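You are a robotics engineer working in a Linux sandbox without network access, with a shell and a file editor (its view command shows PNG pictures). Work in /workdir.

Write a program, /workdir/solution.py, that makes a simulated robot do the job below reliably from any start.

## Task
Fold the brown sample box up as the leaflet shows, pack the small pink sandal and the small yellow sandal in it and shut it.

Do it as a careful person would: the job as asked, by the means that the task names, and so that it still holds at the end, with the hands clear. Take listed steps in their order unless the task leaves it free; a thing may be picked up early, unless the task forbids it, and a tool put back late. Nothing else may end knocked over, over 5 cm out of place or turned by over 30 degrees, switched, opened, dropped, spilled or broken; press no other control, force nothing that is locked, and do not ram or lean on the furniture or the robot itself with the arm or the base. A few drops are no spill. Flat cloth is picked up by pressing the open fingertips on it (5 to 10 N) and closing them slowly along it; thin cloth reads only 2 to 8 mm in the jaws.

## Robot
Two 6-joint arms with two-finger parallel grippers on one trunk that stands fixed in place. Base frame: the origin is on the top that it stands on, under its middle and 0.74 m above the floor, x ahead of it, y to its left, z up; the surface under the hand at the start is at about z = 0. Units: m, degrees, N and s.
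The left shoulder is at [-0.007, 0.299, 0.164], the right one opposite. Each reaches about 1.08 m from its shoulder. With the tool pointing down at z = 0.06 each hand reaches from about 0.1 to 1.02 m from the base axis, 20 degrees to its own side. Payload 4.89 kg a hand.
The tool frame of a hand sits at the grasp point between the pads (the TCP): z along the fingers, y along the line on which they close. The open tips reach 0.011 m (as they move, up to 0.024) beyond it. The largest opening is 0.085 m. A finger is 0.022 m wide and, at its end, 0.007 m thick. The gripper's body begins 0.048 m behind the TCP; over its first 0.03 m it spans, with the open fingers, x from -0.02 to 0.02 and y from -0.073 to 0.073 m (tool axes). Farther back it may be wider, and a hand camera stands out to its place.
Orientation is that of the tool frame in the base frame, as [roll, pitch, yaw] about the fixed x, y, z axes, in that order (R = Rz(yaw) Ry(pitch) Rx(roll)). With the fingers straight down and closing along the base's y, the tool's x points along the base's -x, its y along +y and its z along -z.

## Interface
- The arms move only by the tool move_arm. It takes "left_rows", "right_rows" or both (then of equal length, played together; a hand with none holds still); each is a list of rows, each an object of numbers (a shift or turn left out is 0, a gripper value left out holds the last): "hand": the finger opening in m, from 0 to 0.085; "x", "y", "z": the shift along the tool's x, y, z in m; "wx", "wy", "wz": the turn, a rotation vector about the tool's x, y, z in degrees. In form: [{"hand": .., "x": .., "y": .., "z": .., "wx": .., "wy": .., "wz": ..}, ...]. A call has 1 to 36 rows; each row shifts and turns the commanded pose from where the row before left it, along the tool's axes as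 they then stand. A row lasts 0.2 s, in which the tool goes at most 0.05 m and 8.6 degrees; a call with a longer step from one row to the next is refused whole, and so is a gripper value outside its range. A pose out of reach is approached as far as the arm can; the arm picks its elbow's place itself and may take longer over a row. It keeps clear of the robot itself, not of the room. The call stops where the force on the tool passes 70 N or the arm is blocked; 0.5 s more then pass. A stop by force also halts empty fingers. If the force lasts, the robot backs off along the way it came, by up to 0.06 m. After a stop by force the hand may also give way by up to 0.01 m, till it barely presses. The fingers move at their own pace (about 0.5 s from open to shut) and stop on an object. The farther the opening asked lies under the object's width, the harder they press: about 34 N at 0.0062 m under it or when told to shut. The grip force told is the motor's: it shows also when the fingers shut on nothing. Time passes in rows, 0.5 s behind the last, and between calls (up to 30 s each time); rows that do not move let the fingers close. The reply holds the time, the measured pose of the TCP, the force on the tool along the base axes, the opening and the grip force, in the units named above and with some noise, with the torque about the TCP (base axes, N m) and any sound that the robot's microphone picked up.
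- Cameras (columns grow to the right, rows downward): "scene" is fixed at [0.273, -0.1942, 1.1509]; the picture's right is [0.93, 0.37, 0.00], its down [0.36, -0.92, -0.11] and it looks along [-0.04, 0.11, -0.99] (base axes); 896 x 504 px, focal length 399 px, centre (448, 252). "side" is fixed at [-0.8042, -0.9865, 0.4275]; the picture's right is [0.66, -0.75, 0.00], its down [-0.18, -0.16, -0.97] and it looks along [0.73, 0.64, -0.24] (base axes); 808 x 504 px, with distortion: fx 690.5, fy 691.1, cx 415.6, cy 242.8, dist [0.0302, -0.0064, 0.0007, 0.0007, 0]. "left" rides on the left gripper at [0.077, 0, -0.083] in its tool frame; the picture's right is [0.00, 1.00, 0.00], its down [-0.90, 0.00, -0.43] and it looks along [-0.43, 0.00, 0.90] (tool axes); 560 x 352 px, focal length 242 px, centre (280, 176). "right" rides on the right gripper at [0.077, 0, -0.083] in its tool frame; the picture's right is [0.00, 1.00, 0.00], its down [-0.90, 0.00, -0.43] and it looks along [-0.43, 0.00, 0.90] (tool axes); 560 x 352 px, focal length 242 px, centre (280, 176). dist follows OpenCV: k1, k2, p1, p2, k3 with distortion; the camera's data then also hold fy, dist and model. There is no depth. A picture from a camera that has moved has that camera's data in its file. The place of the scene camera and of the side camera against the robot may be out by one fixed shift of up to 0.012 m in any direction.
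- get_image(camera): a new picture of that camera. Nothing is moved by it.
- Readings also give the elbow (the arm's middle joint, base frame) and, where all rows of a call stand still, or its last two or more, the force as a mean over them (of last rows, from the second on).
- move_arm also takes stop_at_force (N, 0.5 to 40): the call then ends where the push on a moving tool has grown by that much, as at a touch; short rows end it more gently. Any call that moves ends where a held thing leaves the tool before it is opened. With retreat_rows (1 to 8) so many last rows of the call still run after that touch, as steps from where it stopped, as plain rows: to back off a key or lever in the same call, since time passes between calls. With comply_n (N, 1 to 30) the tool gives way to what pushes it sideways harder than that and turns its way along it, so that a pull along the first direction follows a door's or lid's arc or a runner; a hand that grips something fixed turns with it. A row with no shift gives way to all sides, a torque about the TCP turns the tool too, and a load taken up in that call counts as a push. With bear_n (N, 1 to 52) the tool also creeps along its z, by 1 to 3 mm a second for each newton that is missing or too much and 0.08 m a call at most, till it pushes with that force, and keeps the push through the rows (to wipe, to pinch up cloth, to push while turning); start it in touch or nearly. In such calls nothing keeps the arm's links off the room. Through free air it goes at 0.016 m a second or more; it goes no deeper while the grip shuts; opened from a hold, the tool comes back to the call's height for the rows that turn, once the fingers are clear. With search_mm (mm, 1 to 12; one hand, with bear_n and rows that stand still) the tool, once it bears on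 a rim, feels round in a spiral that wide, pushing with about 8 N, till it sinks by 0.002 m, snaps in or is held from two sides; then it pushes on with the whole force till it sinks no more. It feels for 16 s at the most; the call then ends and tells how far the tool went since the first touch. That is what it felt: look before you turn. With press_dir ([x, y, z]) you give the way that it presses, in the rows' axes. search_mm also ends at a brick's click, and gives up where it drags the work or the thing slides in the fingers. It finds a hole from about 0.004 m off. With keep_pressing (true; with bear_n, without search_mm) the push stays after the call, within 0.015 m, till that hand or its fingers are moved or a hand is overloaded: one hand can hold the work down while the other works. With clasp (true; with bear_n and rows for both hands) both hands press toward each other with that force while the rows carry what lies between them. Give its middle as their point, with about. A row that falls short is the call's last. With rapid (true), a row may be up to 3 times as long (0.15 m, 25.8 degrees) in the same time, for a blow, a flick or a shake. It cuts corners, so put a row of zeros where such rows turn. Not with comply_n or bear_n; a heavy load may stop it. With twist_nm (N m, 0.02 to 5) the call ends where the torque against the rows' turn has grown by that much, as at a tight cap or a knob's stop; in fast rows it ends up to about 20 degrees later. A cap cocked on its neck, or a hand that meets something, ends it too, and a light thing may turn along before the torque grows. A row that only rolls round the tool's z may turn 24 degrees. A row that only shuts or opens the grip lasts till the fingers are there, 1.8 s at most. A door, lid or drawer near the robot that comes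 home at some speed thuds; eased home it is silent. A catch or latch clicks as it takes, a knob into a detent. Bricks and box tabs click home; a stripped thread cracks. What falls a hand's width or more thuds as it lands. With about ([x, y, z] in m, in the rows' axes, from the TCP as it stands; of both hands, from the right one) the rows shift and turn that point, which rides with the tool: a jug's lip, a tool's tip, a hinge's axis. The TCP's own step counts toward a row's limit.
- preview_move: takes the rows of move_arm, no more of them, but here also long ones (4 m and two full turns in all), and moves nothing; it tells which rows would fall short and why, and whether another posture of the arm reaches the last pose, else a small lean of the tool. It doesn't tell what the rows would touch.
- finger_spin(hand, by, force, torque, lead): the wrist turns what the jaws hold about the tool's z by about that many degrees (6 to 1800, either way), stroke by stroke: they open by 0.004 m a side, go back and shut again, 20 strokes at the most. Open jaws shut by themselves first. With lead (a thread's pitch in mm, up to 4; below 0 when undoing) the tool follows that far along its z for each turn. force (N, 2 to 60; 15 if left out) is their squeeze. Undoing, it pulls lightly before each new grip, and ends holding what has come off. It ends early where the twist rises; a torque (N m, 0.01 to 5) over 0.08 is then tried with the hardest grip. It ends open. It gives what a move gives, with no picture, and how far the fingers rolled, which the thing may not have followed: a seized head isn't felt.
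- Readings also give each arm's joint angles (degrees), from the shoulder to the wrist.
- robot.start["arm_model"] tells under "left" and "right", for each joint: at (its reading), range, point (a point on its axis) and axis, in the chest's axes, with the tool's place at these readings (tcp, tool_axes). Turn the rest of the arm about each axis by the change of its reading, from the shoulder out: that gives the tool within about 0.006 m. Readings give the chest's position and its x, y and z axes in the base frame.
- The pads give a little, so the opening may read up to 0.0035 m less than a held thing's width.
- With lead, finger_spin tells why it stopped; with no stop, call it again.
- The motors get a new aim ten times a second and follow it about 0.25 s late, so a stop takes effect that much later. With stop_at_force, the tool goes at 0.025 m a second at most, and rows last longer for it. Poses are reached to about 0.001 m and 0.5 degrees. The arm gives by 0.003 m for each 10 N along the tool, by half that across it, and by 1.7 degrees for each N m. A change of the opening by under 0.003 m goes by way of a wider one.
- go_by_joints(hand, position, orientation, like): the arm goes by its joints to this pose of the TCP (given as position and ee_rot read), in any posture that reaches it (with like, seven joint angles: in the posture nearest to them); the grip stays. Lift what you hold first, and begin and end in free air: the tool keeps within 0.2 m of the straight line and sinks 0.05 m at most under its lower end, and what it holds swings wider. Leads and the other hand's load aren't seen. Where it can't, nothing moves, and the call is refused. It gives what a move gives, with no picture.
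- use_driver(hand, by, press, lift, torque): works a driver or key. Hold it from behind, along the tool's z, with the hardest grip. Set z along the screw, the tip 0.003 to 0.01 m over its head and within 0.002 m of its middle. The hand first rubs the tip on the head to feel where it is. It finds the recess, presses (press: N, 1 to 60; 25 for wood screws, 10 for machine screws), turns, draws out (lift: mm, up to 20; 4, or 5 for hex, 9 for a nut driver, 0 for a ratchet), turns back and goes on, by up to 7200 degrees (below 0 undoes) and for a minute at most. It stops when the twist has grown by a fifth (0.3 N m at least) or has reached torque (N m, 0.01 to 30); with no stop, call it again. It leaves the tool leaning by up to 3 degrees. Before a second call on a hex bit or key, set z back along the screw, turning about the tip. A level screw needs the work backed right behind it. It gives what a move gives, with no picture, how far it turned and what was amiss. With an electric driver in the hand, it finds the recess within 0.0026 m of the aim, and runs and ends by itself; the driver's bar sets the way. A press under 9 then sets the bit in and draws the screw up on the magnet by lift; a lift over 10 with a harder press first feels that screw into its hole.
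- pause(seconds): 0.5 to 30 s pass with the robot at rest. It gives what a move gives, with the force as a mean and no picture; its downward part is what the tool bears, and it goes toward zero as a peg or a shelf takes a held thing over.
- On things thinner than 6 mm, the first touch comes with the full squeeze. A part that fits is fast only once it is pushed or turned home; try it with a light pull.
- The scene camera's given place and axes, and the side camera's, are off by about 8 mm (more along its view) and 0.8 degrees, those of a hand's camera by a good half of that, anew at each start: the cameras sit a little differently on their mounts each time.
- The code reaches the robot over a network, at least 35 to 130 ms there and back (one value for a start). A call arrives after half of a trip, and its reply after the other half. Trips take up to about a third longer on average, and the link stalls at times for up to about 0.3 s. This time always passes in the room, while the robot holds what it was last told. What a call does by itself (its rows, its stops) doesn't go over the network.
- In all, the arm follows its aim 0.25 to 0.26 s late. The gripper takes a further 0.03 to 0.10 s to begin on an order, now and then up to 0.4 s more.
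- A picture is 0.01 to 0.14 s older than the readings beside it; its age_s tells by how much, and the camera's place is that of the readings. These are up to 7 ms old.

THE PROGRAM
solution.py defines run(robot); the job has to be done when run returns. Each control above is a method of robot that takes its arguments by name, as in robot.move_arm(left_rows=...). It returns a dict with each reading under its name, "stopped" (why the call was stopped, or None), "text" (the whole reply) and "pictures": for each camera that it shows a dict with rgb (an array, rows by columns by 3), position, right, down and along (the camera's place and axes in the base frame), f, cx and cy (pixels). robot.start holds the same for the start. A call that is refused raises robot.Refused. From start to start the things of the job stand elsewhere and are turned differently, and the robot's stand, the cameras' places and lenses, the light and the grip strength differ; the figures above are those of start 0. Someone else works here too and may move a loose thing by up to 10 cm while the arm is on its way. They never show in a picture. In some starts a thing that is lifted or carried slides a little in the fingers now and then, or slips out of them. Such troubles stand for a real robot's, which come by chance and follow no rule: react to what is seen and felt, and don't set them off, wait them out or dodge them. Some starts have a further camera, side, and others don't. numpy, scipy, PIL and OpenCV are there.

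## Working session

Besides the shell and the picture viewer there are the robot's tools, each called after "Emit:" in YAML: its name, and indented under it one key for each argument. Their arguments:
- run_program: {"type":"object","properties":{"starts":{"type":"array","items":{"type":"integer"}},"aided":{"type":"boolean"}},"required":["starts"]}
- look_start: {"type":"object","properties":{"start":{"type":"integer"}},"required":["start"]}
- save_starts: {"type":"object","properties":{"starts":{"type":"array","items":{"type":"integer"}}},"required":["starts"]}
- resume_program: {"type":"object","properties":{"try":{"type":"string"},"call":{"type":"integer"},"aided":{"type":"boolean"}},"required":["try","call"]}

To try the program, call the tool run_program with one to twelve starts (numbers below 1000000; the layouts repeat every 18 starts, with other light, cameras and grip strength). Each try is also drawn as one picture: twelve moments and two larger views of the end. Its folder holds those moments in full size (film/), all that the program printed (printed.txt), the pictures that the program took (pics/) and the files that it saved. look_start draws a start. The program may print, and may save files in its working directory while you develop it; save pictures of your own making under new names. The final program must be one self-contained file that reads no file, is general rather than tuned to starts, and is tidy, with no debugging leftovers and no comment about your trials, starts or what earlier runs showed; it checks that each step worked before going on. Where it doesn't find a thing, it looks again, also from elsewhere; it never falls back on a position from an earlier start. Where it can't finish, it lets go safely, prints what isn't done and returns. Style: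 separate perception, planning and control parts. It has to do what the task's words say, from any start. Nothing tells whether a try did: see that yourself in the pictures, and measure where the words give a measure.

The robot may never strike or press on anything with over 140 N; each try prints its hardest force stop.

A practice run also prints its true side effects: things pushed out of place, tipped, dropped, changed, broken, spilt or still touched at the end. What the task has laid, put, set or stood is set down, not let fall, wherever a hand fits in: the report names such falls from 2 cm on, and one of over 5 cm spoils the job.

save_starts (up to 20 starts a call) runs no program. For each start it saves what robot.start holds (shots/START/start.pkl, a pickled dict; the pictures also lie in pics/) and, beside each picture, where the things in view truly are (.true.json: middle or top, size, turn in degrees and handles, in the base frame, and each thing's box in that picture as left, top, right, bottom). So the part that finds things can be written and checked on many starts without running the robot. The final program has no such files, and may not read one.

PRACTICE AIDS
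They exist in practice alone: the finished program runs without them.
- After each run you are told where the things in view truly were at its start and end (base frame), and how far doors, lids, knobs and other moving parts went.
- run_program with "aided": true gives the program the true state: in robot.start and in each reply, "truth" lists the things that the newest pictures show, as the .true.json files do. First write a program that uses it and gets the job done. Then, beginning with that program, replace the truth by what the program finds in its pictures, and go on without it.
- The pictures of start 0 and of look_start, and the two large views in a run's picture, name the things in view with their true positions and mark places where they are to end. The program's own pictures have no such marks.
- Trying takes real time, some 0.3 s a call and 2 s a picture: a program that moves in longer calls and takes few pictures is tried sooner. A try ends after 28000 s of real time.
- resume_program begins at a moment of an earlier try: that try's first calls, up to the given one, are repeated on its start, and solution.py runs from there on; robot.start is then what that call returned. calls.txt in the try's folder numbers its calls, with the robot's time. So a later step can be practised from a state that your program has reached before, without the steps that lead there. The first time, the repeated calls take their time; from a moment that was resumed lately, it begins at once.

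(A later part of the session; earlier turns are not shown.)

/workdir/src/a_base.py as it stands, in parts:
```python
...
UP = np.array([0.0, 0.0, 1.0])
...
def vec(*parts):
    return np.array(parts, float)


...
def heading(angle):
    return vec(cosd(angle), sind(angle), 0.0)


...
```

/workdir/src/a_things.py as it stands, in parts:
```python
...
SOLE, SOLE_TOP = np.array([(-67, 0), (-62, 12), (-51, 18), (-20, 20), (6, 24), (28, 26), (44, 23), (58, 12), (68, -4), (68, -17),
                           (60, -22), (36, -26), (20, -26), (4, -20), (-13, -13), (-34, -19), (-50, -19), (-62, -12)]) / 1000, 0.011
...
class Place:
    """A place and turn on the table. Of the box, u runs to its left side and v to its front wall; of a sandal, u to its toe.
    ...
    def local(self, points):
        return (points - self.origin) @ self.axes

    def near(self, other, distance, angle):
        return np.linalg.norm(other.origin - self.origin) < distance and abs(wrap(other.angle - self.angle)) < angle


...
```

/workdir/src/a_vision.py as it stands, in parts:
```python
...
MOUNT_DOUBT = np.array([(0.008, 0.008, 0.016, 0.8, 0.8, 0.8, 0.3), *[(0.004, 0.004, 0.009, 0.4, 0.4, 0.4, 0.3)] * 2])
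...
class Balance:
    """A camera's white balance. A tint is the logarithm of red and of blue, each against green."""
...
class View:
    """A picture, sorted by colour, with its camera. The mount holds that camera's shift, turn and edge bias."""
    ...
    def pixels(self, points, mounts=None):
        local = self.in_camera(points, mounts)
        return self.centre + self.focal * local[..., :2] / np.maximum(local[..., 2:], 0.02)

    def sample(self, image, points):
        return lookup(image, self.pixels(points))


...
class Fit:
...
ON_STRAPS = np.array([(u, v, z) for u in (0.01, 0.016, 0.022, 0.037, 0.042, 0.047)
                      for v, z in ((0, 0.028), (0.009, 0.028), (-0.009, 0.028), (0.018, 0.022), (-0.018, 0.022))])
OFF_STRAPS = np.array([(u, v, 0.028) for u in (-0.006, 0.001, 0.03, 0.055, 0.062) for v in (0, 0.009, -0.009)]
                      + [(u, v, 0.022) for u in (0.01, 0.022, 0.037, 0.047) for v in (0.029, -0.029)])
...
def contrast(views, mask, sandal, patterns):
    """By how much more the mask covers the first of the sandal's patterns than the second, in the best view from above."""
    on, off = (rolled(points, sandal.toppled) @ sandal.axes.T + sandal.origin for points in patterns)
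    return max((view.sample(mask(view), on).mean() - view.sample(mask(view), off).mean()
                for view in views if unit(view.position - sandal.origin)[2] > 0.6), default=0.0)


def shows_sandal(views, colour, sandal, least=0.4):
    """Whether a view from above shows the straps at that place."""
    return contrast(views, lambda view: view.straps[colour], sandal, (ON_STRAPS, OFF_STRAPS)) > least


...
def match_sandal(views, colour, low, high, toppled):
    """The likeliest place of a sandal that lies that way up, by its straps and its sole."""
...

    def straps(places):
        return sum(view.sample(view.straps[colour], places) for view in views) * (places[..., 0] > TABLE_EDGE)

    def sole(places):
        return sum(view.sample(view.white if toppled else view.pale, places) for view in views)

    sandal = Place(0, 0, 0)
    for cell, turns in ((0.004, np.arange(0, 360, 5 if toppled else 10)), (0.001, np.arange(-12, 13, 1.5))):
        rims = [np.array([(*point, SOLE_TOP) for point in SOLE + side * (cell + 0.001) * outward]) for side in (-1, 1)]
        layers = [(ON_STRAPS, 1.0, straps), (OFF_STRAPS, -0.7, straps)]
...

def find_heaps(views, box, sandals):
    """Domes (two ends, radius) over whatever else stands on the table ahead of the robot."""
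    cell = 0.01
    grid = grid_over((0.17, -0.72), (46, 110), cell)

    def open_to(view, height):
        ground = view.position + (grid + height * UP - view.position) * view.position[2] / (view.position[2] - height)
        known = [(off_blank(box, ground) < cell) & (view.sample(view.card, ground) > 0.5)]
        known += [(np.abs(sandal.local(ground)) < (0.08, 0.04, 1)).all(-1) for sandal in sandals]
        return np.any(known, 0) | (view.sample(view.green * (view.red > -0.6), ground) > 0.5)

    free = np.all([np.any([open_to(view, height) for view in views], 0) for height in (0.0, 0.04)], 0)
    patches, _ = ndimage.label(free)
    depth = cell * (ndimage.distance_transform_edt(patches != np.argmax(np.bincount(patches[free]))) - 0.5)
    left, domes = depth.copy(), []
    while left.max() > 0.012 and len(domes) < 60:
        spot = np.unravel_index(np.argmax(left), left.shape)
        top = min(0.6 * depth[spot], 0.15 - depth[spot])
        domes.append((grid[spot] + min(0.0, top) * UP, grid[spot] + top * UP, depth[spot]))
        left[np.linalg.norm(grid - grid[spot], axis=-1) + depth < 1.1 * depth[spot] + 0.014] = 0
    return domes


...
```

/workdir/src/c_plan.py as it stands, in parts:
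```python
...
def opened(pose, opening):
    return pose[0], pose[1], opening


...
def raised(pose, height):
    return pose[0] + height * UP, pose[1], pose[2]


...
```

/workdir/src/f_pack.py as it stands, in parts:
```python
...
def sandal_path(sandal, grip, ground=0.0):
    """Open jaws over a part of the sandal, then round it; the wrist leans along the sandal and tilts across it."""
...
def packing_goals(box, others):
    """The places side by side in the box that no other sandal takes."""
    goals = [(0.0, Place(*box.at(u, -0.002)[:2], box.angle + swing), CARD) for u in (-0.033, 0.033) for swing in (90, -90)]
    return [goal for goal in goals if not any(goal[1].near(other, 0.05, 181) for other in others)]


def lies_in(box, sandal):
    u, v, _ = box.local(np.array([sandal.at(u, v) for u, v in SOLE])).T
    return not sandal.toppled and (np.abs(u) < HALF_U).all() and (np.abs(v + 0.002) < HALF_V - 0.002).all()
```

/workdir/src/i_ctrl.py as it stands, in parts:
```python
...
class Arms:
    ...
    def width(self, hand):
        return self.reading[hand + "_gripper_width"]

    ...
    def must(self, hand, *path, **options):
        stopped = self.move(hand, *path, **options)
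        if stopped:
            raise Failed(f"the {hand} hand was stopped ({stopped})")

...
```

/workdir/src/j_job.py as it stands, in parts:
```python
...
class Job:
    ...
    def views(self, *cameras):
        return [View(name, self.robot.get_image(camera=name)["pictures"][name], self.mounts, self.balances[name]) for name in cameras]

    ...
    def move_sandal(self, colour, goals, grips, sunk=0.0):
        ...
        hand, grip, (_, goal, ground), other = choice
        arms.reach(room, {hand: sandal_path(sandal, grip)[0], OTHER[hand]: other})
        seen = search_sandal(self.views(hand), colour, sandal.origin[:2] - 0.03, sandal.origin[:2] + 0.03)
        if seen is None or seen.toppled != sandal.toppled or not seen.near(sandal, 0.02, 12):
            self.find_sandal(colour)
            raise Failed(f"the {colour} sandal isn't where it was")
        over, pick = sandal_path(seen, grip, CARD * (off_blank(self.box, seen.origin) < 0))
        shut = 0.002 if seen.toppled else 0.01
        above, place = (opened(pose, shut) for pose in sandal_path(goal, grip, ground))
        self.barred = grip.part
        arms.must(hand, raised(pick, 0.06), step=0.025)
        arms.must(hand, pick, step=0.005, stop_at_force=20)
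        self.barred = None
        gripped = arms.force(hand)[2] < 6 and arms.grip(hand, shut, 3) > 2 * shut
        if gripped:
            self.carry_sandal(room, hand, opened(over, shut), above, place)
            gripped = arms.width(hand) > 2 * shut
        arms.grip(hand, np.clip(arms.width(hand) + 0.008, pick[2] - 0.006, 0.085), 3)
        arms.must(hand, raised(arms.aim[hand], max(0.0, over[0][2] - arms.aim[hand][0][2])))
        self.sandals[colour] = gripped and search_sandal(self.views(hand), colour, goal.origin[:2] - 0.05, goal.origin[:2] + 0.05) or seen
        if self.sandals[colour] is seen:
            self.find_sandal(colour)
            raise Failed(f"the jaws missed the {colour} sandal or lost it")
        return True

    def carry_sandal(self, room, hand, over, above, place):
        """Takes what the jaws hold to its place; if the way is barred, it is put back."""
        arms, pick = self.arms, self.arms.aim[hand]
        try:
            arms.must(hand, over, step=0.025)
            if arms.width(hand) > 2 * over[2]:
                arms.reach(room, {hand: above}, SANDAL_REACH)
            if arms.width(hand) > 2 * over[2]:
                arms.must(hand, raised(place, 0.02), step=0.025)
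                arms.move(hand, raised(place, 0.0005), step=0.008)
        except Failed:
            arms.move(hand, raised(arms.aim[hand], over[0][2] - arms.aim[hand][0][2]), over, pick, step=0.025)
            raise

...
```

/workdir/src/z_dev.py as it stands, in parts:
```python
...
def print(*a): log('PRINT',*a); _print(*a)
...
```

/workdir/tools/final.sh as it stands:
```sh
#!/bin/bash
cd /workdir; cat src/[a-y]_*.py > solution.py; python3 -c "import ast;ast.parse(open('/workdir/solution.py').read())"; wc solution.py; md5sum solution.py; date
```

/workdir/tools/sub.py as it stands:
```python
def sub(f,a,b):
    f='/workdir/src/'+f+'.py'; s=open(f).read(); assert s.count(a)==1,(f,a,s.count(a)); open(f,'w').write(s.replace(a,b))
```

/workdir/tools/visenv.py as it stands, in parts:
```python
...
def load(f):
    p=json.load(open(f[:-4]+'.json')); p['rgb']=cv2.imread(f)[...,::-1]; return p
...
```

```bash
cd /workdir && sed -n '/^class View/,/^def /p' src/a_vision.py; sed -n '/^def best_place/,/^def contrast/p' src/a_vision.py; sed -n '156,183p' src/j_job.py; grep -n "^HALF_U\|^SOLE\|^ON_STRAPS\|^OFF_STRAPS" -A1 src/*.py | cut -c1-220; sed -n '/^class Place/,/^def /p' src/a_*.py
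cat > solution.py <<'E'
import pickle
def run(robot):
    def show(r):
        print(r["left_position"], r["left_contact_force"], r["left_gripper_width"], r["stopped"], [l[:200] for l in r["text"].split("\n") if not l.startswith(("left","right","chest","time"))])
    r = robot.get_image(camera="left")
    pickle.dump(r["pictures"]["left"], open("held.pkl", "wb"))
    show(robot.move_arm(left_rows=[{"z": 0.0206}] * 5))
    robot.get_image(camera="left")
    show(robot.move_arm(left_rows=[{"z": 0.0065}] * 3))
    robot.get_image(camera="left")
    show(robot.move_arm(left_rows=[{"hand": 0.061}] * 4))
    show(robot.move_arm(left_rows=[{"z": -0.031}] * 4))
    robot.get_image(camera="left")
E
```

```text
class View:
    """A picture, sorted by colour, with its camera. The mount holds that camera's shift, turn and edge bias."""

    def __init__(self, name, picture, mounts, balance):
        self.camera, self.mounts = CAMERAS.index(name), mounts
        self.position = vec(*picture["position"])
        self.axes = frame(vec(*picture["along"]), vec(*picture["right"]))
        self.focal, self.centre = picture["f"], vec(picture["cx"], picture["cy"]) - 0.5
        rgb = cv2.GaussianBlur(np.asarray(picture["rgb"], np.float32), (0, 0), 0.8) + 4
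        tints, self.light = [np.log(rgb[..., i] / rgb[..., 1]) for i in (0, 2)], rgb[..., 1]
        lit = self.sample(self.light, TABLE_SPOTS) > 60
        cast = balance.cast(*(self.sample(tint, TABLE_SPOTS)[lit] for tint in tints))
        self.red, self.blue = (tint - float(shift) for tint, shift in zip(tints, cast))
        self.card = self.where((self.red > 0.06) & (self.red < 0.5) & (self.blue < -0.16) & (self.blue > -0.7))
        self.green = self.where((self.red < -0.13) & (self.blue < -0.02))
        self.known = self.card + self.green
        self.white = self.where((np.abs(self.red) < 0.12) & (np.abs(self.blue + 0.05) < 0.15) & (self.light > 1.1 * np.median(self.light)))
        self.straps = {"pink": self.where((self.red > 0.17) & (self.blue > -0.04)),
                       "yellow": self.where((self.red > -0.05) & (self.red < 0.4) & (self.blue < -0.6))}
        self.pale = np.maximum(self.where(self.red > 0) * np.clip(4 * self.blue + 1.7, 0.1, 1), self.straps["yellow"])
        self.pale += np.log(np.maximum(self.light, 60) / np.median(self.light))

    def where(self, condition):
        return (condition & (self.light > 22)).astype(np.float32)

    def in_camera(self, points, mounts=None):
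        mount = (self.mounts if mounts is None else mounts)[self.camera]
        return ((points - self.position) @ self.axes - mount[:3]) @ Rotation.from_rotvec(mount[3:6], degrees=True).as_matrix()

    def pixels(self, points, mounts=None):
        local = self.in_camera(points, mounts)
        return self.centre + self.focal * local[..., :2] / np.maximum(local[..., 2:], 0.02)

    def sample(self, image, points):
        return lookup(image, self.pixels(points))


def outline(view, frames):
def best_place(layers, low, high, angles, cell):
    """The place between low and high, and the turn, at which a pattern meets the most evidence.

    Each layer has points of the pattern, their weights, and a function that gives the evidence at places in the room."""
    margin = math.ceil(max(np.hypot(*points[:, :2].T).max() for points, _, _ in layers) / cell) + 1
    nx, ny = np.ceil((high - low) / cell).astype(int) + 1
    grid, terms = grid_over(low - margin * cell, (nx + 2 * margin, ny + 2 * margin), cell), []
    for points, weights, evidence in layers:
        maps = {height: evidence(grid + height * UP) for height in set(points[:, 2])}
        terms += [maps[height] * np.float32(weight) for height, weight in zip(points[:, 2], weights + np.zeros(len(points)))]
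    points, best = np.concatenate([layer[0] for layer in layers]), (-np.inf,)
    for angle in angles:
        total = np.zeros((nx, ny), np.float32)
        for term, (i, j, _) in zip(terms, np.rint(points @ turn(UP, angle).T / cell).astype(int) + margin):
            total += term[i:i + nx, j:j + ny]
        i, j = np.unravel_index(np.argmax(total), total.shape)
        best = max(best, (total[i, j], low[0] + cell * i, low[1] + cell * j, angle))
    return Place(*best[1:])


def search_box(views, angles, low, high, turns):
    """Roughly where the box lies: card on its panels and none round it."""
    frames, inside, around = panel_frames(Place(0, 0, 0), angles), [], []
    shadows = [cv2.convexHull((slab @ axes.T + origin)[:, :2].astype(np.float32)) for slab, axes, origin in zip(SLABS, *frames)]
    for panel, axes, origin in zip(PANELS.values(), *frames):
        corners = np.array([(*corner, CARD) for corner in panel[3]]) @ axes.T + origin
        for a, b in zip(corners, np.roll(corners, -1, 0)):
            out = unit(cross(b - a, axes[:, 2]))
            out *= np.sign(out @ (a - corners.mean(0)))
            for share in np.arange(0.008, np.linalg.norm(b - a), 0.02):
                point = a + share * unit(b - a)
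                free = [far for far in (0.008, 0.025) if all(
                    cv2.pointPolygonTest(shadow, tuple((point + far * out)[:2]), True) < -0.004 for shadow in shadows)]
                around += [point + far * out for far in free]
                inside += [point - far * out for far in free or (0.01,)]
    points = np.array(inside + around)
    points[:, 2] = np.round(points[:, 2] / 0.02) * 0.02

    def evidence(places):
        return sum(view.sample(view.card - view.green, places) for view in views)

    return best_place([(points, np.repeat([1.0, -1.0], [len(inside), len(around)]), evidence)], low, high, turns, 0.006)


def ear_angle(views, box, angles, ear):
    """The angle at which a hand's camera shows the flutes of the ear's upper edge; None if none does."""
    (_, side, end), panel, best = ear, list(PANELS).index(ear), (0.2, None)
    lines = np.array([[(side * (HALF_U + EAR_OUTLINE[-1][1]), end * (EAR_V + far), CARD / 2 + aside)
                       for far in np.linspace(0.008, 0.042, 35)] for aside in (0, 0.005, -0.005)])
    for angle in np.arange(-48.0, 112.0, 2.0):
        axes, origins = panel_frames(box, {**angles, ear: angle})
        edge, *beside = lines @ axes[panel].T + origins[panel]
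        for view in (view for view in views if view.camera):
            light = np.log(view.sample(view.light, edge) + 1)
            clear = (view.sample(view.known, np.array(beside)) > 0.7).all(0) & (view.in_camera(edge)[:, 2] > 0.05)
            ripple = np.median(np.abs(light[6:] + light[:-6] - 2 * light[3:-3]) * clear[3:-3])
            best = max(best, (ripple, angle), key=lambda scored: scored[0])
    return best[1]


def refolded(fit, loose):
    """Tries other angles for one crease after another, while a good part of the outline is denied."""
    for _ in range(3):
        if fit.denied < 15:
            break
        changes = [(crease, fit.angles[crease] + sign * size) for crease in CREASES if crease in loose or not fit.plausible
                   for size in (4, 8, 15, 25, 40, 60, 85) for sign in (1, -1)]
        changes = [change for change in changes if min(-5, fit.angles[change[0]]) < change[1] < 115]
        changes.sort(key=lambda change: -np.subtract(*votes(fit.views, fit.box, {**fit.angles, change[0]: change[1]})))
        fits = [Fit(fit.views, fit.box, {**fit.angles, crease: angle}, {crease}) for crease, angle in changes[:3]]
        fits = [other for other in fits if other.agreed > fit.agreed + 10 and other.denied < fit.denied - 8]
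        if not fits:
            break
        fit = max(fits, key=lambda other: other.merit)
    return fit


def track_box(views, box, angles, guesses):
    """The best fit near the box's last place, or farther off. Each guess tells angles that creases may have now, the likeliest first."""
    loose = {crease for guess in guesses for crease in guess}

    def best_near(place):
        fits = [Fit(views, place, {**angles, **guess}, loose) for guess in guesses]
        best, unchanged = max(fits, key=lambda fit: fit.merit - 2 * fits.index(fit)), fits[guesses.index({})]
        if abs(best.merit - unchanged.merit) < 5 and any(abs(best.angles[crease] - unchanged.angles[crease]) > 25 for crease in loose):
            best.sound = False
        return best

    fit = best_near(box)
    if not fit.plausible:
        place = search_box(views, fit.angles, box.origin[:2] - 0.14, box.origin[:2] + 0.14, box.angle + np.arange(-60, 61, 4))
        fit = max(fit, best_near(place), key=lambda other: other.merit)
    fit = refolded(fit, loose)
    for ear in EARS:
        if fit.angles["side", ear[1]] > 60 and (ear in loose or 0 < angles[ear] < 70):
            seen = ear_angle(views, fit.box, fit.angles, ear)
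            if seen is not None and abs(seen - fit.angles[ear]) > 10:
                other = Fit(views, fit.box, {**fit.angles, ear: seen})
                fit = other if other.merit > fit.merit - 8 else fit
    return fit


ON_STRAPS = np.array([(u, v, z) for u in (0.01, 0.016, 0.022, 0.037, 0.042, 0.047)
                      for v, z in ((0, 0.028), (0.009, 0.028), (-0.009, 0.028), (0.018, 0.022), (-0.018, 0.022))])
OFF_STRAPS = np.array([(u, v, 0.028) for u in (-0.006, 0.001, 0.03, 0.055, 0.062) for v in (0, 0.009, -0.009)]
                      + [(u, v, 0.022) for u in (0.01, 0.022, 0.037, 0.047) for v in (0.029, -0.029)])
STRIPES = {toppled: [np.array([(u, v, z) for u, v in (*SOLE, *(SOLE + np.roll(SOLE, 1, 0)) / 2) if toppled * v < -0.011 for z in heights])
                     for heights in ((0.002,), (-0.009, 0.014))] for toppled in (1, -1)}


def rolled(points, toppled):
    """A sandal's points as they lie when it has toppled to that side, drawn in a little toward its sole."""
    u, v, z = points.T
    return np.column_stack([u, 0.8 * toppled * (z - SOLE_TOP / 2), 0.004 * np.round((0.025 - toppled * v) / 0.004)]) if toppled else points


def contrast(views, mask, sandal, patterns):
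    """What is known of the box, the sandals and the table, and the steps of the work."""

    def __init__(self, robot):
        self.robot, self.arms = robot, Arms(robot)
        self.mounts, self.balances, self.heaps = np.zeros(MOUNT_DOUBT.shape), {name: Balance() for name in CAMERAS}, None
        self.box, self.angles, self.clicks = None, dict(FLAT), 0
        self.sandals, self.packed = {}, {}
        self.guesses, self.tried, self.barred = [{}], [], None

    def room(self, box=None, without=None, lid=None, sunk=0.0):
        """The room with the box at that place, without a sandal, with the lid's sweep between two angles, and with lower heaps."""
        if self.heaps is None:
            return Room(floor=0.17)
        box, swing = box or self.box, self.angles["back"] + self.angles["lid"]
        ends, up = panel_edges(box, self.angles)
        lid = lid or (swing > 12 and (swing - 7, swing + 7))
        sandals = [sandal for colour, sandal in self.sandals.items() if colour != without] + (self.contents(box) if without else [])
        return Room([(foot - sunk * UP, top - sunk * UP, radius) for foot, top, radius in self.heaps],
                    [part for sandal in sandals for part in sandal_parts(sandal)],
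                    [(*edge, CARD / 2) for edge in ends[up]] + (lid_sweep(box, *lid) if lid else []))

    def contents(self, box):
        """Where the packed sandals lie, with the box at that place."""
        return [Place(*box.at(*sandal.origin)[:2], box.angle + sandal.angle) for sandal in self.packed.values()]

    def views(self, *cameras):
        return [View(name, self.robot.get_image(camera=name)["pictures"][name], self.mounts, self.balances[name]) for name in cameras]

src/a_things.py:7:HALF_U, HALF_V, WALL, RIM = 0.1015, 0.0865, 0.058, 0.061
src/a_things.py-8-EAR_V, EAR = 0.083, 0.06
--
src/a_things.py:16:SOLE, SOLE_TOP = np.array([(-67, 0), (-62, 12), (-51, 18), (-20, 20), (6, 24), (28, 26), (44, 23), (58, 12), (68, -4), (68, -17),
src/a_things.py-17-                           (60, -22), (36, -26), (20, -26), (4, -20), (-13, -13), (-34, -19), (-50, -19), (-62, -12)]) / 1000, 0.011
--
src/a_vision.py:288:ON_STRAPS = np.array([(u, v, z) for u in (0.01, 0.016, 0.022, 0.037, 0.042, 0.047)
src/a_vision.py-289-                      for v, z in ((0, 0.028), (0.009, 0.028), (-0.009, 0.028), (0.018, 0.022), (-0.018, 0.022))])
src/a_vision.py:290:OFF_STRAPS = np.array([(u, v, 0.028) for u in (-0.006, 0.001, 0.03, 0.055, 0.062) for v in (0, 0.009, -0.009)]
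src/a_vision.py-291-                      + [(u, v, 0.022) for u in (0.01, 0.022, 0.037, 0.047) for v in (0.029, -0.029)])
class Place:
    """A place and turn on the table. Of the box, u runs to its left side and v to its front wall; of a sandal, u to its toe.

    For a sandal that stands on its edge, toppled is 1 or -1: the sign of v on the side of its straps."""

    def __init__(self, x, y, angle, toppled=0):
        self.origin, self.angle, self.toppled = vec(x, y, 0.0), wrap(angle), toppled
        self.u, self.v = heading(angle), heading(angle + 90)
        self.axes = np.column_stack([self.u, self.v, UP])

    def at(self, u, v, z=0.0):
        return self.origin + u * self.u + v * self.v + z * UP

    def local(self, points):
        return (points - self.origin) @ self.axes

    def near(self, other, distance, angle):
        return np.linalg.norm(other.origin - self.origin) < distance and abs(wrap(other.angle - self.angle)) < angle


def mirrored(half):
```

Emit:
resume_program:
  try: "108_start104"
  call: 368

```text
start 104: the program ran to its end; ended at 640 s after 8 calls; force stops 0; side effects: none; picture: runs/110_start104/film.png
truly, at the start (base frame, m): brown sample box middle [0.117, -0.242, 0.002], turned -162.0 degrees; small pink sandal middle [0.053, 0.178, 0.015], turned 76.0 degrees; brown sample box inside top [0.117, -0.243, 0.003], turned -162.0 degrees; small yellow sandal middle [0.184, 0.043, 0.015], turned -8.0 degrees; grey t-shirt middle [0.43, -0.019, 0.047]; blue t-shirt middle [0.125, -0.739, 0.047]; folded teal t-shirt middle [0.467, -0.724, 0.029], turned -89.0 degrees; box leaflet middle [0.638, -0.316, 0.133], turned -91.0 degrees; folded teal t-shirt middle [0.484, -0.719, 0.009], turned -91.0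 degrees; jewel stud middle [0.438, 0.234, 0.022], turned 0.0 degrees; brown sample box left front ear middle [0.205, -0.094, 0.002], turned to -0.0 degrees (shut 90.0, open 0.0); brown sample box left side middle [0.241, -0.201, 0.002], turned to 0.0 degrees (shut 90.0, open 0.0); bent shank middle [0.257, 0.212, 0.035], turned 0.0 degrees; brown sample box lid flap middle [0.221, -0.557, 0.002], turned to 0.0 degrees (shut 90.0, open 0.0); tall silver strap middle [0.47, 0.302, 0.034], turned 0.0 degrees; brown sample box left back ear middle [0.276, -0.307, 0.002], turned to 0.0 degrees (shut 90.0, open 0.0)
truly, at the end (base frame, m): brown sample box middle [0.191, -0.132, 0.002], turned -143.0 degrees; small pink sandal middle [0.168, -0.155, 0.018], turned -54.0 degrees; brown sample box inside top [0.192, -0.133, 0.003], turned -143.0 degrees; small yellow sandal middle [0.19, -0.079, 0.054], turned -54.0 degrees; brown sample box left lid wing middle [0.384, -0.226, 0.102], turned to 90.0 degrees (shut 90.0, open 0.0); brown sample box wall top middle [0.141, -0.065, 0.06], turned to 83.0 degrees (shut 90.0, open 0.0); brown sample box inner wall middle [0.143, -0.068, 0.032], turned to 96.3 degrees (shut 90.0, open 0.0); brown sample box lid flap middle [0.351, -0.344, 0.152], turned to 62.2 degrees (shut 90.0, open 0.0); brown sample box left side middle [0.272, -0.071, 0.031], turned to 89.9 degrees (shut 90.0, open 0.0); brown sample box front wall middle [0.139, -0.062, 0.031], turned to 89.6 degrees (shut 90.0, open 0.0); brown sample box lid middle [0.313, -0.292, 0.081], turned to -0.6 degrees (shut 90.0, open 0.0); brown sample box left back ear middle [0.298, -0.153, 0.031], turned to 92.9 degrees (shut 90.0, open 0.0); brown sample box right side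 middle [0.11, -0.193, 0.031], turned to 88.9 degrees (shut 90.0, open 0.0); brown sample box right back ear middle [0.183, -0.241, 0.031], turned to 92.4 degrees (shut 90.0, open 0.0); brown sample box back wall middle [0.258, -0.22, 0.018], turned to 35.1 degrees (shut 90.0, open 0.0); brown sample box right lid wing middle [0.23, -0.342, 0.102], turned to 92.3 degrees (shut 90.0, open 0.0)
truly, parts that move: brown sample box left front ear turns from 90 (shut) to 0 (open) degrees: -0 at the start, -0 to -0 on the way, -0 at the end; brown sample box left side turns from 90 (shut) to 0 (open) degrees: 0 at the start, 0 to 89.9 on the way, 89.9 at the end; brown sample box lid flap turns from 90 (shut) to 0 (open) degrees: 0 at the start, 0 to 62.2 on the way, 62.2 at the end; brown sample box left back ear turns from 90 (shut) to 0 (open) degrees: 0 at the start, 0 to 93 on the way, 92.9 at the end; brown sample box left lid wing turns from 90 (shut) to 0 (open) degrees: 90 at the start, 90 to 90 on the way, 90 at the end; brown sample box wall top turns from 90 (shut) to 0 (open) degrees: 82.9 at the start, 82.9 to 83 on the way, 83 at the end; brown sample box inner wall turns from 90 (shut) to 0 (open) degrees: 96.3 at the start, 96.3 to 96.3 on the way, 96.3 at the end; brown sample box front wall turns from 90 (shut) to 0 (open) degrees: 89.6 at the start, 89.5 to 89.6 on the way, 89.6 at the end
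[0.2043, -0.0992, 0.0486] [0.1, 0.3, 3.2] 0.0528 None []
[0.205, -0.0998, 0.0406] [-0.7, 2.3, 30.7] 0.0528 None []
[0.2048, -0.0997, 0.0408] [0.5, 0.1, 0.1] 0.0606 None []
[0.2046, -0.0973, 0.1527] [-0.2, 0.7, 0.0] 0.0606 None []
```

```bash
cd /workdir && cp old/final_v6.py solution.py; ls runs/110_start104 runs/110_start104/pics | tail -30; python3 - <<'E'
import cv2,glob,numpy as np
fs=sorted(glob.glob('/workdir/runs/110_start104/pics/*_left.png'))[-4:]
cv2.imwrite('/workdir/v/p.png',np.hstack([cv2.imread(f) for f in fs]))
E
```

```text
runs/110_start104:
calls.txt
film
film.png
held.pkl
pics
printed.txt
solution.py

runs/110_start104/pics:
415_left.json
415_left.png
417_left.json
417_left.png
419_left.json
419_left.png
422_left.json
422_left.png
```

View /workdir/v/p.png

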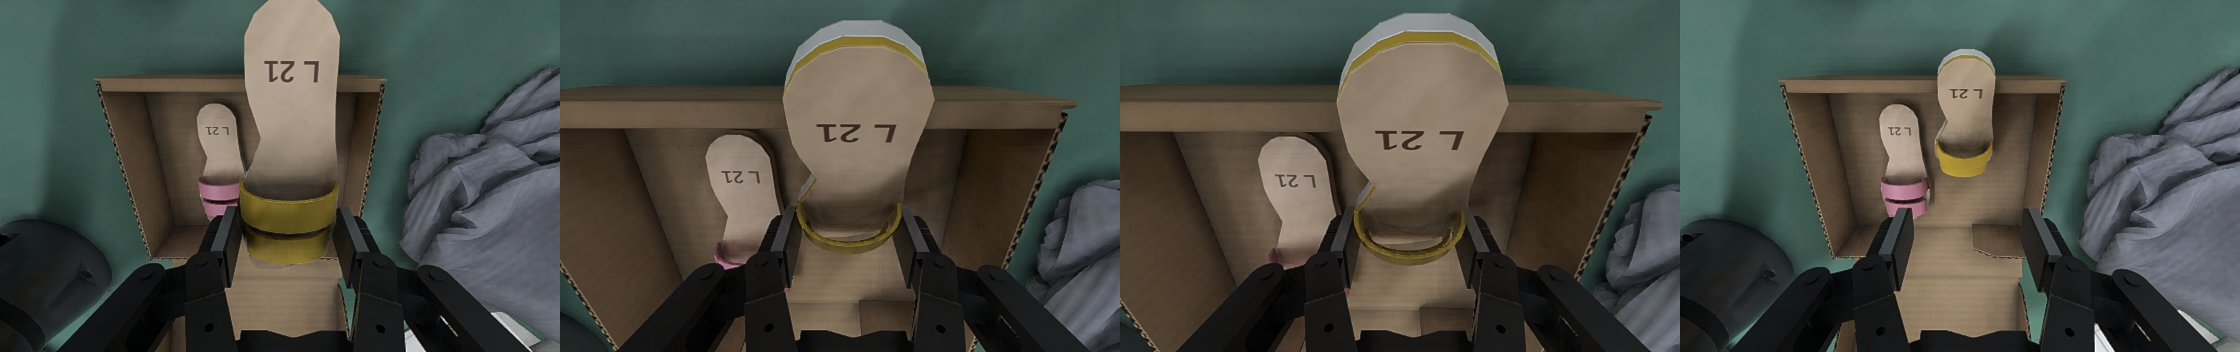

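```bash
cd /workdir && python3 - <<'E'
exec(open('/workdir/tools/sub.py').read())
sub('a_vision','''def find_heaps(views, box, sandals):''','''def held_offset(view, colour, goal, height):
    """By how much a sandal that is held that high over its goal lies off it lengthwise, beyond what the view leaves in doubt."""
    view.position = view.position - height * UP
    seen = match_sandal([view], colour, goal.origin[:2] - 0.03, goal.origin[:2] + 0.03, 0)
    along, across, _ = goal.local(seen.origin)
    if abs(across) > 0.008 or not seen.near(goal, 0.03, 10) or not shows_sandal([view], colour, seen):
        return np.zeros(3)
    return (along - np.clip(along, -0.003, 0.003)) * goal.u


def find_heaps(views, box, sandals):''')
sub('j_job','''        above, place = (opened(pose, shut) for pose in sandal_path(goal, grip, ground))
''','''        poses = [opened(pose, shut) for pose in (over, *sandal_path(goal, grip, ground))]
''')
sub('j_job','''self.carry_sandal(room, hand, opened(over, shut), above, place)''','''self.carry_sandal(room, hand, colour, goal, poses)''')
sub('j_job','''    def carry_sandal(self, room, hand, over, above, place):
        """Takes what the jaws hold to its place; if the way is barred, it is put back."""
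        arms, pick = self.arms, self.arms.aim[hand]
''','''    def carry_sandal(self, room, hand, colour, goal, poses):
        """Takes the held sandal to its goal, and looks how it sits in the jaws over the box; if the way is barred, it is put back."""
        arms, pick, (over, above, place) = self.arms, self.arms.aim[hand], poses
''')
sub('j_job','''            if arms.width(hand) > 2 * over[2]:
                arms.must(hand, raised(place, 0.02), step=0.025)
''','''            if arms.width(hand) > 2 * over[2]:
                if lies_in(self.box, goal):
                    place = (place[0] - held_offset(*self.views(hand), colour, goal, above[0][2] - place[0][2]), *place[1:])
                arms.must(hand, raised(place, 0.095), raised(place, 0.02), step=0.025)
''')
E
tools/final.sh; awk 'length>140' solution.py; python3 - <<'E'
import pickle,time
exec(open('/workdir/solution.py').read())
p=pickle.load(open('/workdir/runs/110_start104/held.pkl','rb'))
tcp=vec(0.2062,-0.0979,0); ang=126.8-180
goal=Place(*(tcp-0.022*heading(ang))[:2],ang)
print('true',goal.local(vec(0.185,-0.069,0)))
v=View('left',p,np.zeros(MOUNT_DOUBT.shape),Balance()); t=time.time()
print(goal.local(goal.origin+held_offset(v,'yellow',goal,0.125)),time.time()-t)
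s=match_sandal([v],'yellow',goal.origin[:2]-0.03,goal.origin[:2]+0.03,0)
print(goal.local(s.origin),s.angle,contrast([v],lambda view:view.straps['yellow'],s,(ON_STRAPS,OFF_STRAPS)))
b=Place(0.19,-0.13,37)
print([lies_in(b,g[1]) for g in packing_goals(b,[])])
E
sed -n '/^class Balance/,/^class View/p' src/a_vision.py
```

```text
  2115  13474 109730 solution.py
c3d39c7e6af918f7a3fdc16fff9238a2  solution.py
true [-0.01384044  0.00033628  0.        ]
[0. 0. 0.] 0.027817726135253906
[0.04039729 0.00224928 0.        ] 125.5 0.68177086
[np.True_, np.True_, np.True_, np.True_]
class Balance:
    """A camera's white balance. A tint is the logarithm of red and of blue, each against green."""

    def __init__(self):
        self.tally = np.zeros((141, 141))

    def cast(self, red, blue):
        """Takes in more tints; returns the shift that lays the table's and the card's tints on the commonest ones so far."""
        self.tally += np.histogram2d(red, blue, 141, [(-0.705, 0.705)] * 2)[0]
        density, shifts = np.sqrt(ndimage.gaussian_filter(self.tally, 2)), grid_over((-0.23, -0.2), (47, 41), 0.01)[..., :2].reshape(-1, 2)
        support = sum(density[tuple(np.rint(100 * (shifts + tint) + 70).astype(int).T)] for tint in (TABLE_TINT, CARD_TINT))
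        return shifts[np.argmax((support + 1) * (1 - np.hypot(*shifts.T)))]


class View:
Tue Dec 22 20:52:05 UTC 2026
```

```bash
cd /workdir && python3 - <<'E'
exec(open('/workdir/tools/sub.py').read())
sub('a_vision','''    view.position = view.position - height * UP
    seen = match_sandal([view], colour, goal.origin[:2] - 0.03, goal.origin[:2] + 0.03, 0)
    along, across, _ = goal.local(seen.origin)
    if abs(across) > 0.008 or not seen.near(goal, 0.03, 10) or not shows_sandal([view], colour, seen):
''','''    def straps(places):
        return view.sample(view.straps[colour], places)

    view.position = view.position - height * UP
    seen = best_place([(ON_STRAPS, 1.0, straps), (OFF_STRAPS, -0.7, straps)],
                      goal.origin[:2] - 0.03, goal.origin[:2] + 0.03, [goal.angle], 0.001)
    along, across, _ = goal.local(seen.origin)
    if abs(across) > 0.008 or not shows_sandal([view], colour, seen):
''')
E
tools/final.sh; awk 'length>140' solution.py; python3 - <<'E'
import pickle,time
exec(open('/workdir/solution.py').read())
p=pickle.load(open('/workdir/runs/110_start104/held.pkl','rb'))
tcp=vec(0.2062,-0.0979,0); ang=126.8-180
goal=Place(*(tcp-0.022*heading(ang))[:2],ang)
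print('true',goal.local(vec(0.185,-0.069,0)))
old=best_place
def best_place(*a):
    global s
    s=old(*a); return s
v=View('left',p,np.zeros(MOUNT_DOUBT.shape),Balance()); t=time.time()
print(goal.local(goal.origin+held_offset(v,'yellow',goal,0.125)),time.time()-t)
print(goal.local(s.origin),s.angle,contrast([v],lambda view:view.straps['yellow'],s,(ON_STRAPS,OFF_STRAPS)))
im=cv2.cvtColor(np.asarray(p['rgb']),cv2.COLOR_RGB2BGR).copy(); m=np.dstack([v.straps['yellow']*255]*3).astype(np.uint8)
for I in (im,m):
  for pts,c in ((ON_STRAPS,(0,0,255)),(OFF_STRAPS,(255,0,0)),(np.column_stack([SOLE,0*SOLE[:,0]+SOLE_TOP]),(0,255,0))):
    for q in v.pixels(pts@s.axes.T+s.origin): cv2.circle(I,tuple(int(x) for x in q),2,c,-1)
cv2.imwrite('/workdir/v/p.png',np.hstack([im,m]))
E
```

```text
  2119  13479 109856 solution.py
c97e7e6b5f36746c2a6cd28bcab26c9a  solution.py
true [-0.01384044  0.00033628  0.        ]
[-1.70060848e-02 -4.09864020e-18  0.00000000e+00] 0.016837358474731445
[-0.02000608  0.0049756   0.        ] -53.2 0.65634763
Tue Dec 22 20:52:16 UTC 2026
```

View /workdir/v/p.png

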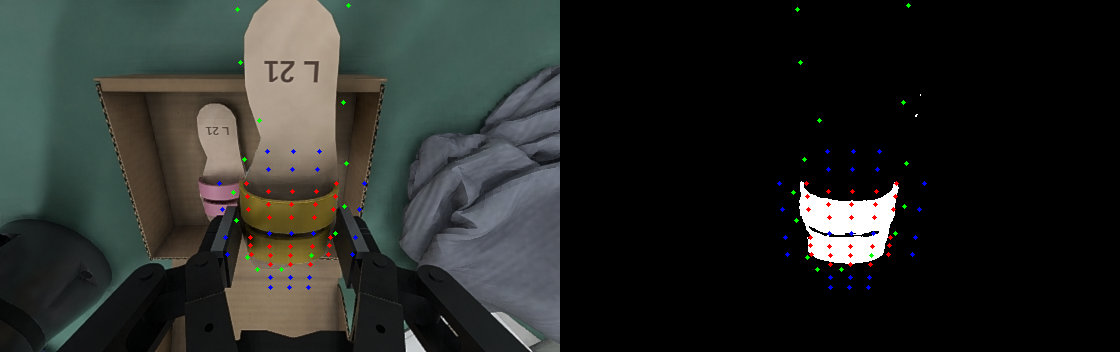

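```bash
cd /workdir && sed -i 's/if abs(across) > 0.008 or not shows_sandal/if abs(across) > 0.012 or not shows_sandal/; s/return (along - np.clip(along, -0.003, 0.003)) \* goal.u/return np.clip(along - np.clip(along, -0.005, 0.005), -0.02, 0.02) * goal.u/' src/a_vision.py && tools/final.sh && awk 'length>140' solution.py; diff old/final_v6.py solution.py; cp solution.py old/final_v7.py
```

```text
  2119  13481 109876 solution.py
ec37849f58e973b9b0112a2fc60ec42d  solution.py
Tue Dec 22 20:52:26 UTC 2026
528a529,542
> def held_offset(view, colour, goal, height):
>     """By how much a sandal that is held that high over its goal lies off it lengthwise, beyond what the view leaves in doubt."""
>     def straps(places):
>         return view.sample(view.straps[colour], places)
> 
>     view.position = view.position - height * UP
>     seen = best_place([(ON_STRAPS, 1.0, straps), (OFF_STRAPS, -0.7, straps)],
>                       goal.origin[:2] - 0.03, goal.origin[:2] + 0.03, [goal.angle], 0.001)
>     along, across, _ = goal.local(seen.origin)
>     if abs(across) > 0.012 or not shows_sandal([view], colour, seen):
>         return np.zeros(3)
>     return np.clip(along - np.clip(along, -0.005, 0.005), -0.02, 0.02) * goal.u
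> 
> 
2012c2026
<         above, place = (opened(pose, shut) for pose in sandal_path(goal, grip, ground))
---
>         poses = [opened(pose, shut) for pose in (over, *sandal_path(goal, grip, ground))]
2019c2033
<             self.carry_sandal(room, hand, opened(over, shut), above, place)
---
>             self.carry_sandal(room, hand, colour, goal, poses)
2029,2031c2043,2045
<     def carry_sandal(self, room, hand, over, above, place):
<         """Takes what the jaws hold to its place; if the way is barred, it is put back."""
<         arms, pick = self.arms, self.arms.aim[hand]
---
>     def carry_sandal(self, room, hand, colour, goal, poses):
>         """Takes the held sandal to its goal, and looks how it sits in the jaws over the box; if the way is barred, it is put back."""
>         arms, pick, (over, above, place) = self.arms, self.arms.aim[hand], poses
2037c2051,2053
<                 arms.must(hand, raised(place, 0.02), step=0.025)
---
>                 if lies_in(self.box, goal):
>                     place = (place[0] - held_offset(*self.views(hand), colour, goal, above[0][2] - place[0][2]), *place[1:])
>                 arms.must(hand, raised(place, 0.095), raised(place, 0.02), step=0.025)
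```

Emit:
run_program:
  starts: [104,105,106,108,111,112,121,123,124,125,134,145]

```text
start 104: the program ran to its end; ended at 757 s after 452 calls; force stops 0; side effects: small yellow sandal was let fall 3 cm into its place; picture: runs/111_start104/film.png
truly, at the start (base frame, m): brown sample box middle [0.117, -0.242, 0.002], turned -162.0 degrees; small pink sandal middle [0.053, 0.178, 0.015], turned 76.0 degrees; brown sample box inside top [0.117, -0.243, 0.003], turned -162.0 degrees; small yellow sandal middle [0.184, 0.043, 0.015], turned -8.0 degrees; grey t-shirt middle [0.43, -0.019, 0.047]; blue t-shirt middle [0.125, -0.739, 0.047]; folded teal t-shirt middle [0.467, -0.724, 0.029], turned -89.0 degrees; box leaflet middle [0.638, -0.316, 0.133], turned -91.0 degrees; folded teal t-shirt middle [0.484, -0.719, 0.009], turned -91.0 degrees; jewel stud middle [0.438, 0.234, 0.022], turned 0.0 degrees; brown sample box left front ear middle [0.205, -0.094, 0.002], turned to -0.0 degrees (shut 90.0, open 0.0); brown sample box left side middle [0.241, -0.201, 0.002], turned to 0.0 degrees (shut 90.0, open 0.0); bent shank middle [0.257, 0.212, 0.035], turned 0.0 degrees; brown sample box lid flap middle [0.221, -0.557, 0.002], turned to 0.0 degrees (shut 90.0, open 0.0); tall silver strap middle [0.47, 0.302, 0.034], turned 0.0 degrees; brown sample box left back ear middle [0.276, -0.307, 0.002], turned to 0.0 degrees (shut 90.0, open 0.0)
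truly, at the end (base frame, m): brown sample box middle [0.196, -0.129, 0.002], turned -144.0 degrees; small pink sandal middle [0.229, -0.112, 0.018], turned -53.0 degrees; small yellow sandal middle [0.163, -0.14, 0.018], turned -50.0 degrees; brown sample box wall top middle [0.147, -0.061, 0.06], turned to 80.3 degrees (shut 90.0, open 0.0); brown sample box lid middle [0.2, -0.135, 0.061], turned to 91.2 degrees (shut 90.0, open 0.0); brown sample box back wall middle [0.247, -0.2, 0.031], turned to 87.8 degrees (shut 90.0, open 0.0); brown sample box lid flap middle [0.152, -0.068, 0.038], turned to 88.5 degrees (shut 90.0, open 0.0); brown sample box front wall middle [0.145, -0.058, 0.031], turned to 89.6 degrees (shut 90.0, open 0.0); brown sample box inner wall middle [0.149, -0.064, 0.032], turned to 98.9 degrees (shut 90.0, open 0.0); brown sample box left back ear middle [0.303, -0.155, 0.03], turned to 89.5 degrees (shut 90.0, open 0.0); brown sample box left front ear middle [0.205, -0.019, 0.03], turned to 89.6 degrees (shut 90.0, open 0.0); brown sample box left lid wing middle [0.276, -0.075, 0.038], turned to 90.4 degrees (shut 90.0, open 0.0); brown sample box left side middle [0.278, -0.07, 0.031], turned to 90.2 degrees (shut 90.0, open 0.0); brown sample box right front ear middle [0.088, -0.104, 0.031], turned to 89.6 degrees (shut 90.0, open 0.0); brown sample box right side middle [0.113, -0.188, 0.031], turned to 89.2 degrees (shut 90.0, open 0.0); grey t-shirt middle [0.43, -0.019, 0.047]
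truly, parts that move: brown sample box left front ear turns from 90 (shut) to 0 (open) degrees: -0 at the start, -78.9 to 162.3 on the way, 89.6 at the end; brown sample box left side turns from 90 (shut) to 0 (open) degrees: 0 at the start, 0 to 161.7 on the way, 90.2 at the end; brown sample box lid flap turns from 90 (shut) to 0 (open) degrees: 0 at the start, -0.1 to 124.9 on the way, 88.5 at the end; brown sample box left back ear turns from 90 (shut) to 0 (open) degrees: 0 at the start, -78.9 to 159.9 on the way, 89.5 at the end; brown sample box front wall turns from 90 (shut) to 0 (open) degrees: -0 at the start, -4.3 to 90.5 on the way, 89.6 at the end; brown sample box wall top turns from 90 (shut) to 0 (open) degrees: -0 at the start, -0.5 to 81.1 on the way, 80.3 at the end; brown sample box back wall turns from 90 (shut) to 0 (open) degrees: -0 at the start, -8.4 to 90.5 on the way, 87.8 at the end; brown sample box right side turns from 90 (shut) to 0 (open) degrees: 0 at the start, 0 to 162.1 on the way, 89.2 at the end
Trouble with the step 'pack the pink sandal': the jaws missed the pink sandal or lost it
Trouble with the step 'pack the yellow sandal': the right hand was stopped (fell short)
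Trouble with the step 'pack the yellow sandal': the yellow sandal isn't where it was
Trouble with the step 'pack the yellow sandal': the yellow sandal isn't where it was
The box is folded, packed and shut.

start 105: the program ran to its end; ended at 682 s after 392 calls; force stops 0; side effects: none; picture: runs/111_start105/film.png
truly, at the start (base frame, m): brown sample box middle [0.144, -0.241, 0.002], turned -178.0 degrees; small pink sandal middle [0.056, 0.183, 0.015], turned -45.0 degrees; brown sample box inside top [0.144, -0.243, 0.003], turned -178.0 degrees; small yellow sandal middle [0.132, 0.032, 0.015], turned 17.0 degrees; grey t-shirt middle [0.43, -0.019, 0.047]; brown sample box left lid wing middle [0.273, -0.466, 0.002], turned to 0.0 degrees (shut 90.0, open 0.0); folded teal t-shirt middle [0.467, -0.724, 0.029], turned -89.0 degrees; folded teal t-shirt middle [0.484, -0.719, 0.009], turned -91.0 degrees; box leaflet middle [0.614, -0.333, 0.133], turned -89.0 degrees; brown sample box left back ear middle [0.279, -0.348, 0.002], turned to 0.0 degrees (shut 90.0, open 0.0); jewel stud middle [0.438, 0.234, 0.022], turned 0.0 degrees; brown sample box lid flap middle [0.157, -0.573, 0.002], turned to 0.0 degrees (shut 90.0, open 0.0); brown sample box lid middle [0.153, -0.467, 0.002], turned to 0.0 degrees (shut 90.0, open 0.0); low glitter strap middle [0.524, 0.302, 0.025], turned 0.0 degrees; tall silver strap middle [0.47, 0.302, 0.034], turned 0.0 degrees; blue t-shirt middle [0.125, -0.739, 0.047]
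truly, at the end (base frame, m): brown sample box middle [0.191, -0.131, 0.002], turned -143.0 degrees; small pink sandal middle [0.164, -0.153, 0.018], turned 129.0 degrees; brown sample box inside top [0.192, -0.132, 0.003], turned -143.0 degrees; small yellow sandal middle [0.22, -0.113, 0.018], turned 128.0 degrees; brown sample box wall top middle [0.141, -0.064, 0.06], turned to 84.0 degrees (shut 90.0, open 0.0); brown sample box lid middle [0.195, -0.137, 0.06], turned to 91.9 degrees (shut 90.0, open 0.0); brown sample box front wall middle [0.139, -0.062, 0.031], turned to 89.5 degrees (shut 90.0, open 0.0); brown sample box back wall middle [0.244, -0.201, 0.031], turned to 87.8 degrees (shut 90.0, open 0.0); brown sample box lid flap middle [0.146, -0.071, 0.036], turned to 87.9 degrees (shut 90.0, open 0.0); brown sample box inner wall middle [0.143, -0.067, 0.032], turned to 95.3 degrees (shut 90.0, open 0.0); brown sample box left back ear middle [0.299, -0.154, 0.03], turned to 89.6 degrees (shut 90.0, open 0.0); brown sample box left front ear middle [0.198, -0.021, 0.03], turned to 89.6 degrees (shut 90.0, open 0.0); brown sample box left lid wing middle [0.271, -0.075, 0.037], turned to 89.3 degrees (shut 90.0, open 0.0); brown sample box right back ear middle [0.184, -0.241, 0.031], turned to 89.6 degrees (shut 90.0, open 0.0); brown sample box right front ear middle [0.083, -0.108, 0.031], turned to 89.6 degrees (shut 90.0, open 0.0); brown sample box left side middle [0.272, -0.07, 0.031], turned to 90.3 degrees (shut 90.0, open 0.0)
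truly, parts that move: brown sample box left lid wing turns from 90 (shut) to 0 (open) degrees: 0 at the start, 0 to 172 on the way, 89.3 at the end; brown sample box left back ear turns from 90 (shut) to 0 (open) degrees: 0 at the start, -78.9 to 159.6 on the way, 89.6 at the end; brown sample box lid flap turns from 90 (shut) to 0 (open) degrees: 0 at the start, -0.2 to 123.6 on the way, 87.9 at the end; brown sample box lid turns from 90 (shut) to 0 (open) degrees: 0 at the start, -1.7 to 91.9 on the way, 91.9 at the end; brown sample box front wall turns from 90 (shut) to 0 (open) degrees: -0 at the start, -5.8 to 90.5 on the way, 89.5 at the end; brown sample box left side turns from 90 (shut) to 0 (open) degrees: 0 at the start, 0 to 161.7 on the way, 90.3 at the end; brown sample box wall top turns from 90 (shut) to 0 (open) degrees: -0 at the start, -0.7 to 84.6 on the way, 84 at the end; brown sample box back wall turns from 90 (shut) to 0 (open) degrees: -0 at the start, -3.7 to 90.5 on the way, 87.8 at the end
Trouble with the step 'pack the pink sandal': the jaws missed the pink sandal or lost it
The box is folded, packed and shut.

start 106: the program ran to its end; ended at 683 s after 384 calls; force stops 0; side effects: none; picture: runs/111_start106/film.png
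truly, at the start (base frame, m): brown sample box middle [0.077, -0.189, 0.002], turned 169.0 degrees; small pink sandal middle [0.054, 0.188, 0.015], turned -176.0 degrees; brown sample box inside top [0.077, -0.191, 0.003], turned 169.0 degrees; small yellow sandal middle [0.171, 0.072, 0.015], turned -11.0 degrees; grey t-shirt middle [0.43, -0.019, 0.047]; folded teal t-shirt middle [0.467, -0.724, 0.029], turned -89.0 degrees; folded teal t-shirt middle [0.484, -0.719, 0.009], turned -91.0 degrees; box leaflet middle [0.622, -0.329, 0.133], turned -89.0 degrees; jewel stud middle [0.438, 0.234, 0.022], turned 0.0 degrees; low glitter strap middle [0.524, 0.302, 0.025], turned 0.0 degrees; tall silver strap middle [0.47, 0.302, 0.034], turned 0.0 degrees; blue t-shirt middle [0.125, -0.739, 0.047]
truly, at the end (base frame, m): brown sample box middle [0.191, -0.132, 0.002], turned -143.0 degrees; small pink sandal middle [0.221, -0.111, 0.018], turned 126.0 degrees; brown sample box inside top [0.192, -0.133, 0.003], turned -143.0 degrees; small yellow sandal middle [0.165, -0.15, 0.018], turned 126.0 degrees; brown sample box wall top middle [0.141, -0.065, 0.06], turned to 79.7 degrees (shut 90.0, open 0.0); brown sample box lid middle [0.195, -0.138, 0.059], turned to 92.3 degrees (shut 90.0, open 0.0); brown sample box back wall middle [0.243, -0.202, 0.031], turned to 87.8 degrees (shut 90.0, open 0.0); brown sample box front wall middle [0.139, -0.062, 0.031], turned to 89.6 degrees (shut 90.0, open 0.0); brown sample box inner wall middle [0.143, -0.068, 0.032], turned to 99.4 degrees (shut 90.0, open 0.0); brown sample box lid flap middle [0.146, -0.072, 0.035], turned to 87.6 degrees (shut 90.0, open 0.0); brown sample box left back ear middle [0.298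, -0.156, 0.03], turned to 89.5 degrees (shut 90.0, open 0.0); brown sample box left front ear middle [0.198, -0.022, 0.03], turned to 89.6 degrees (shut 90.0, open 0.0); brown sample box left lid wing middle [0.27, -0.077, 0.037], turned to 90.4 degrees (shut 90.0, open 0.0); brown sample box left side middle [0.272, -0.071, 0.031], turned to 90.3 degrees (shut 90.0, open 0.0); brown sample box right back ear middle [0.182, -0.242, 0.031], turned to 89.7 degrees (shut 90.0, open 0.0); brown sample box right front ear middle [0.083, -0.108, 0.031], turned to 89.6 degrees (shut 90.0, open 0.0)
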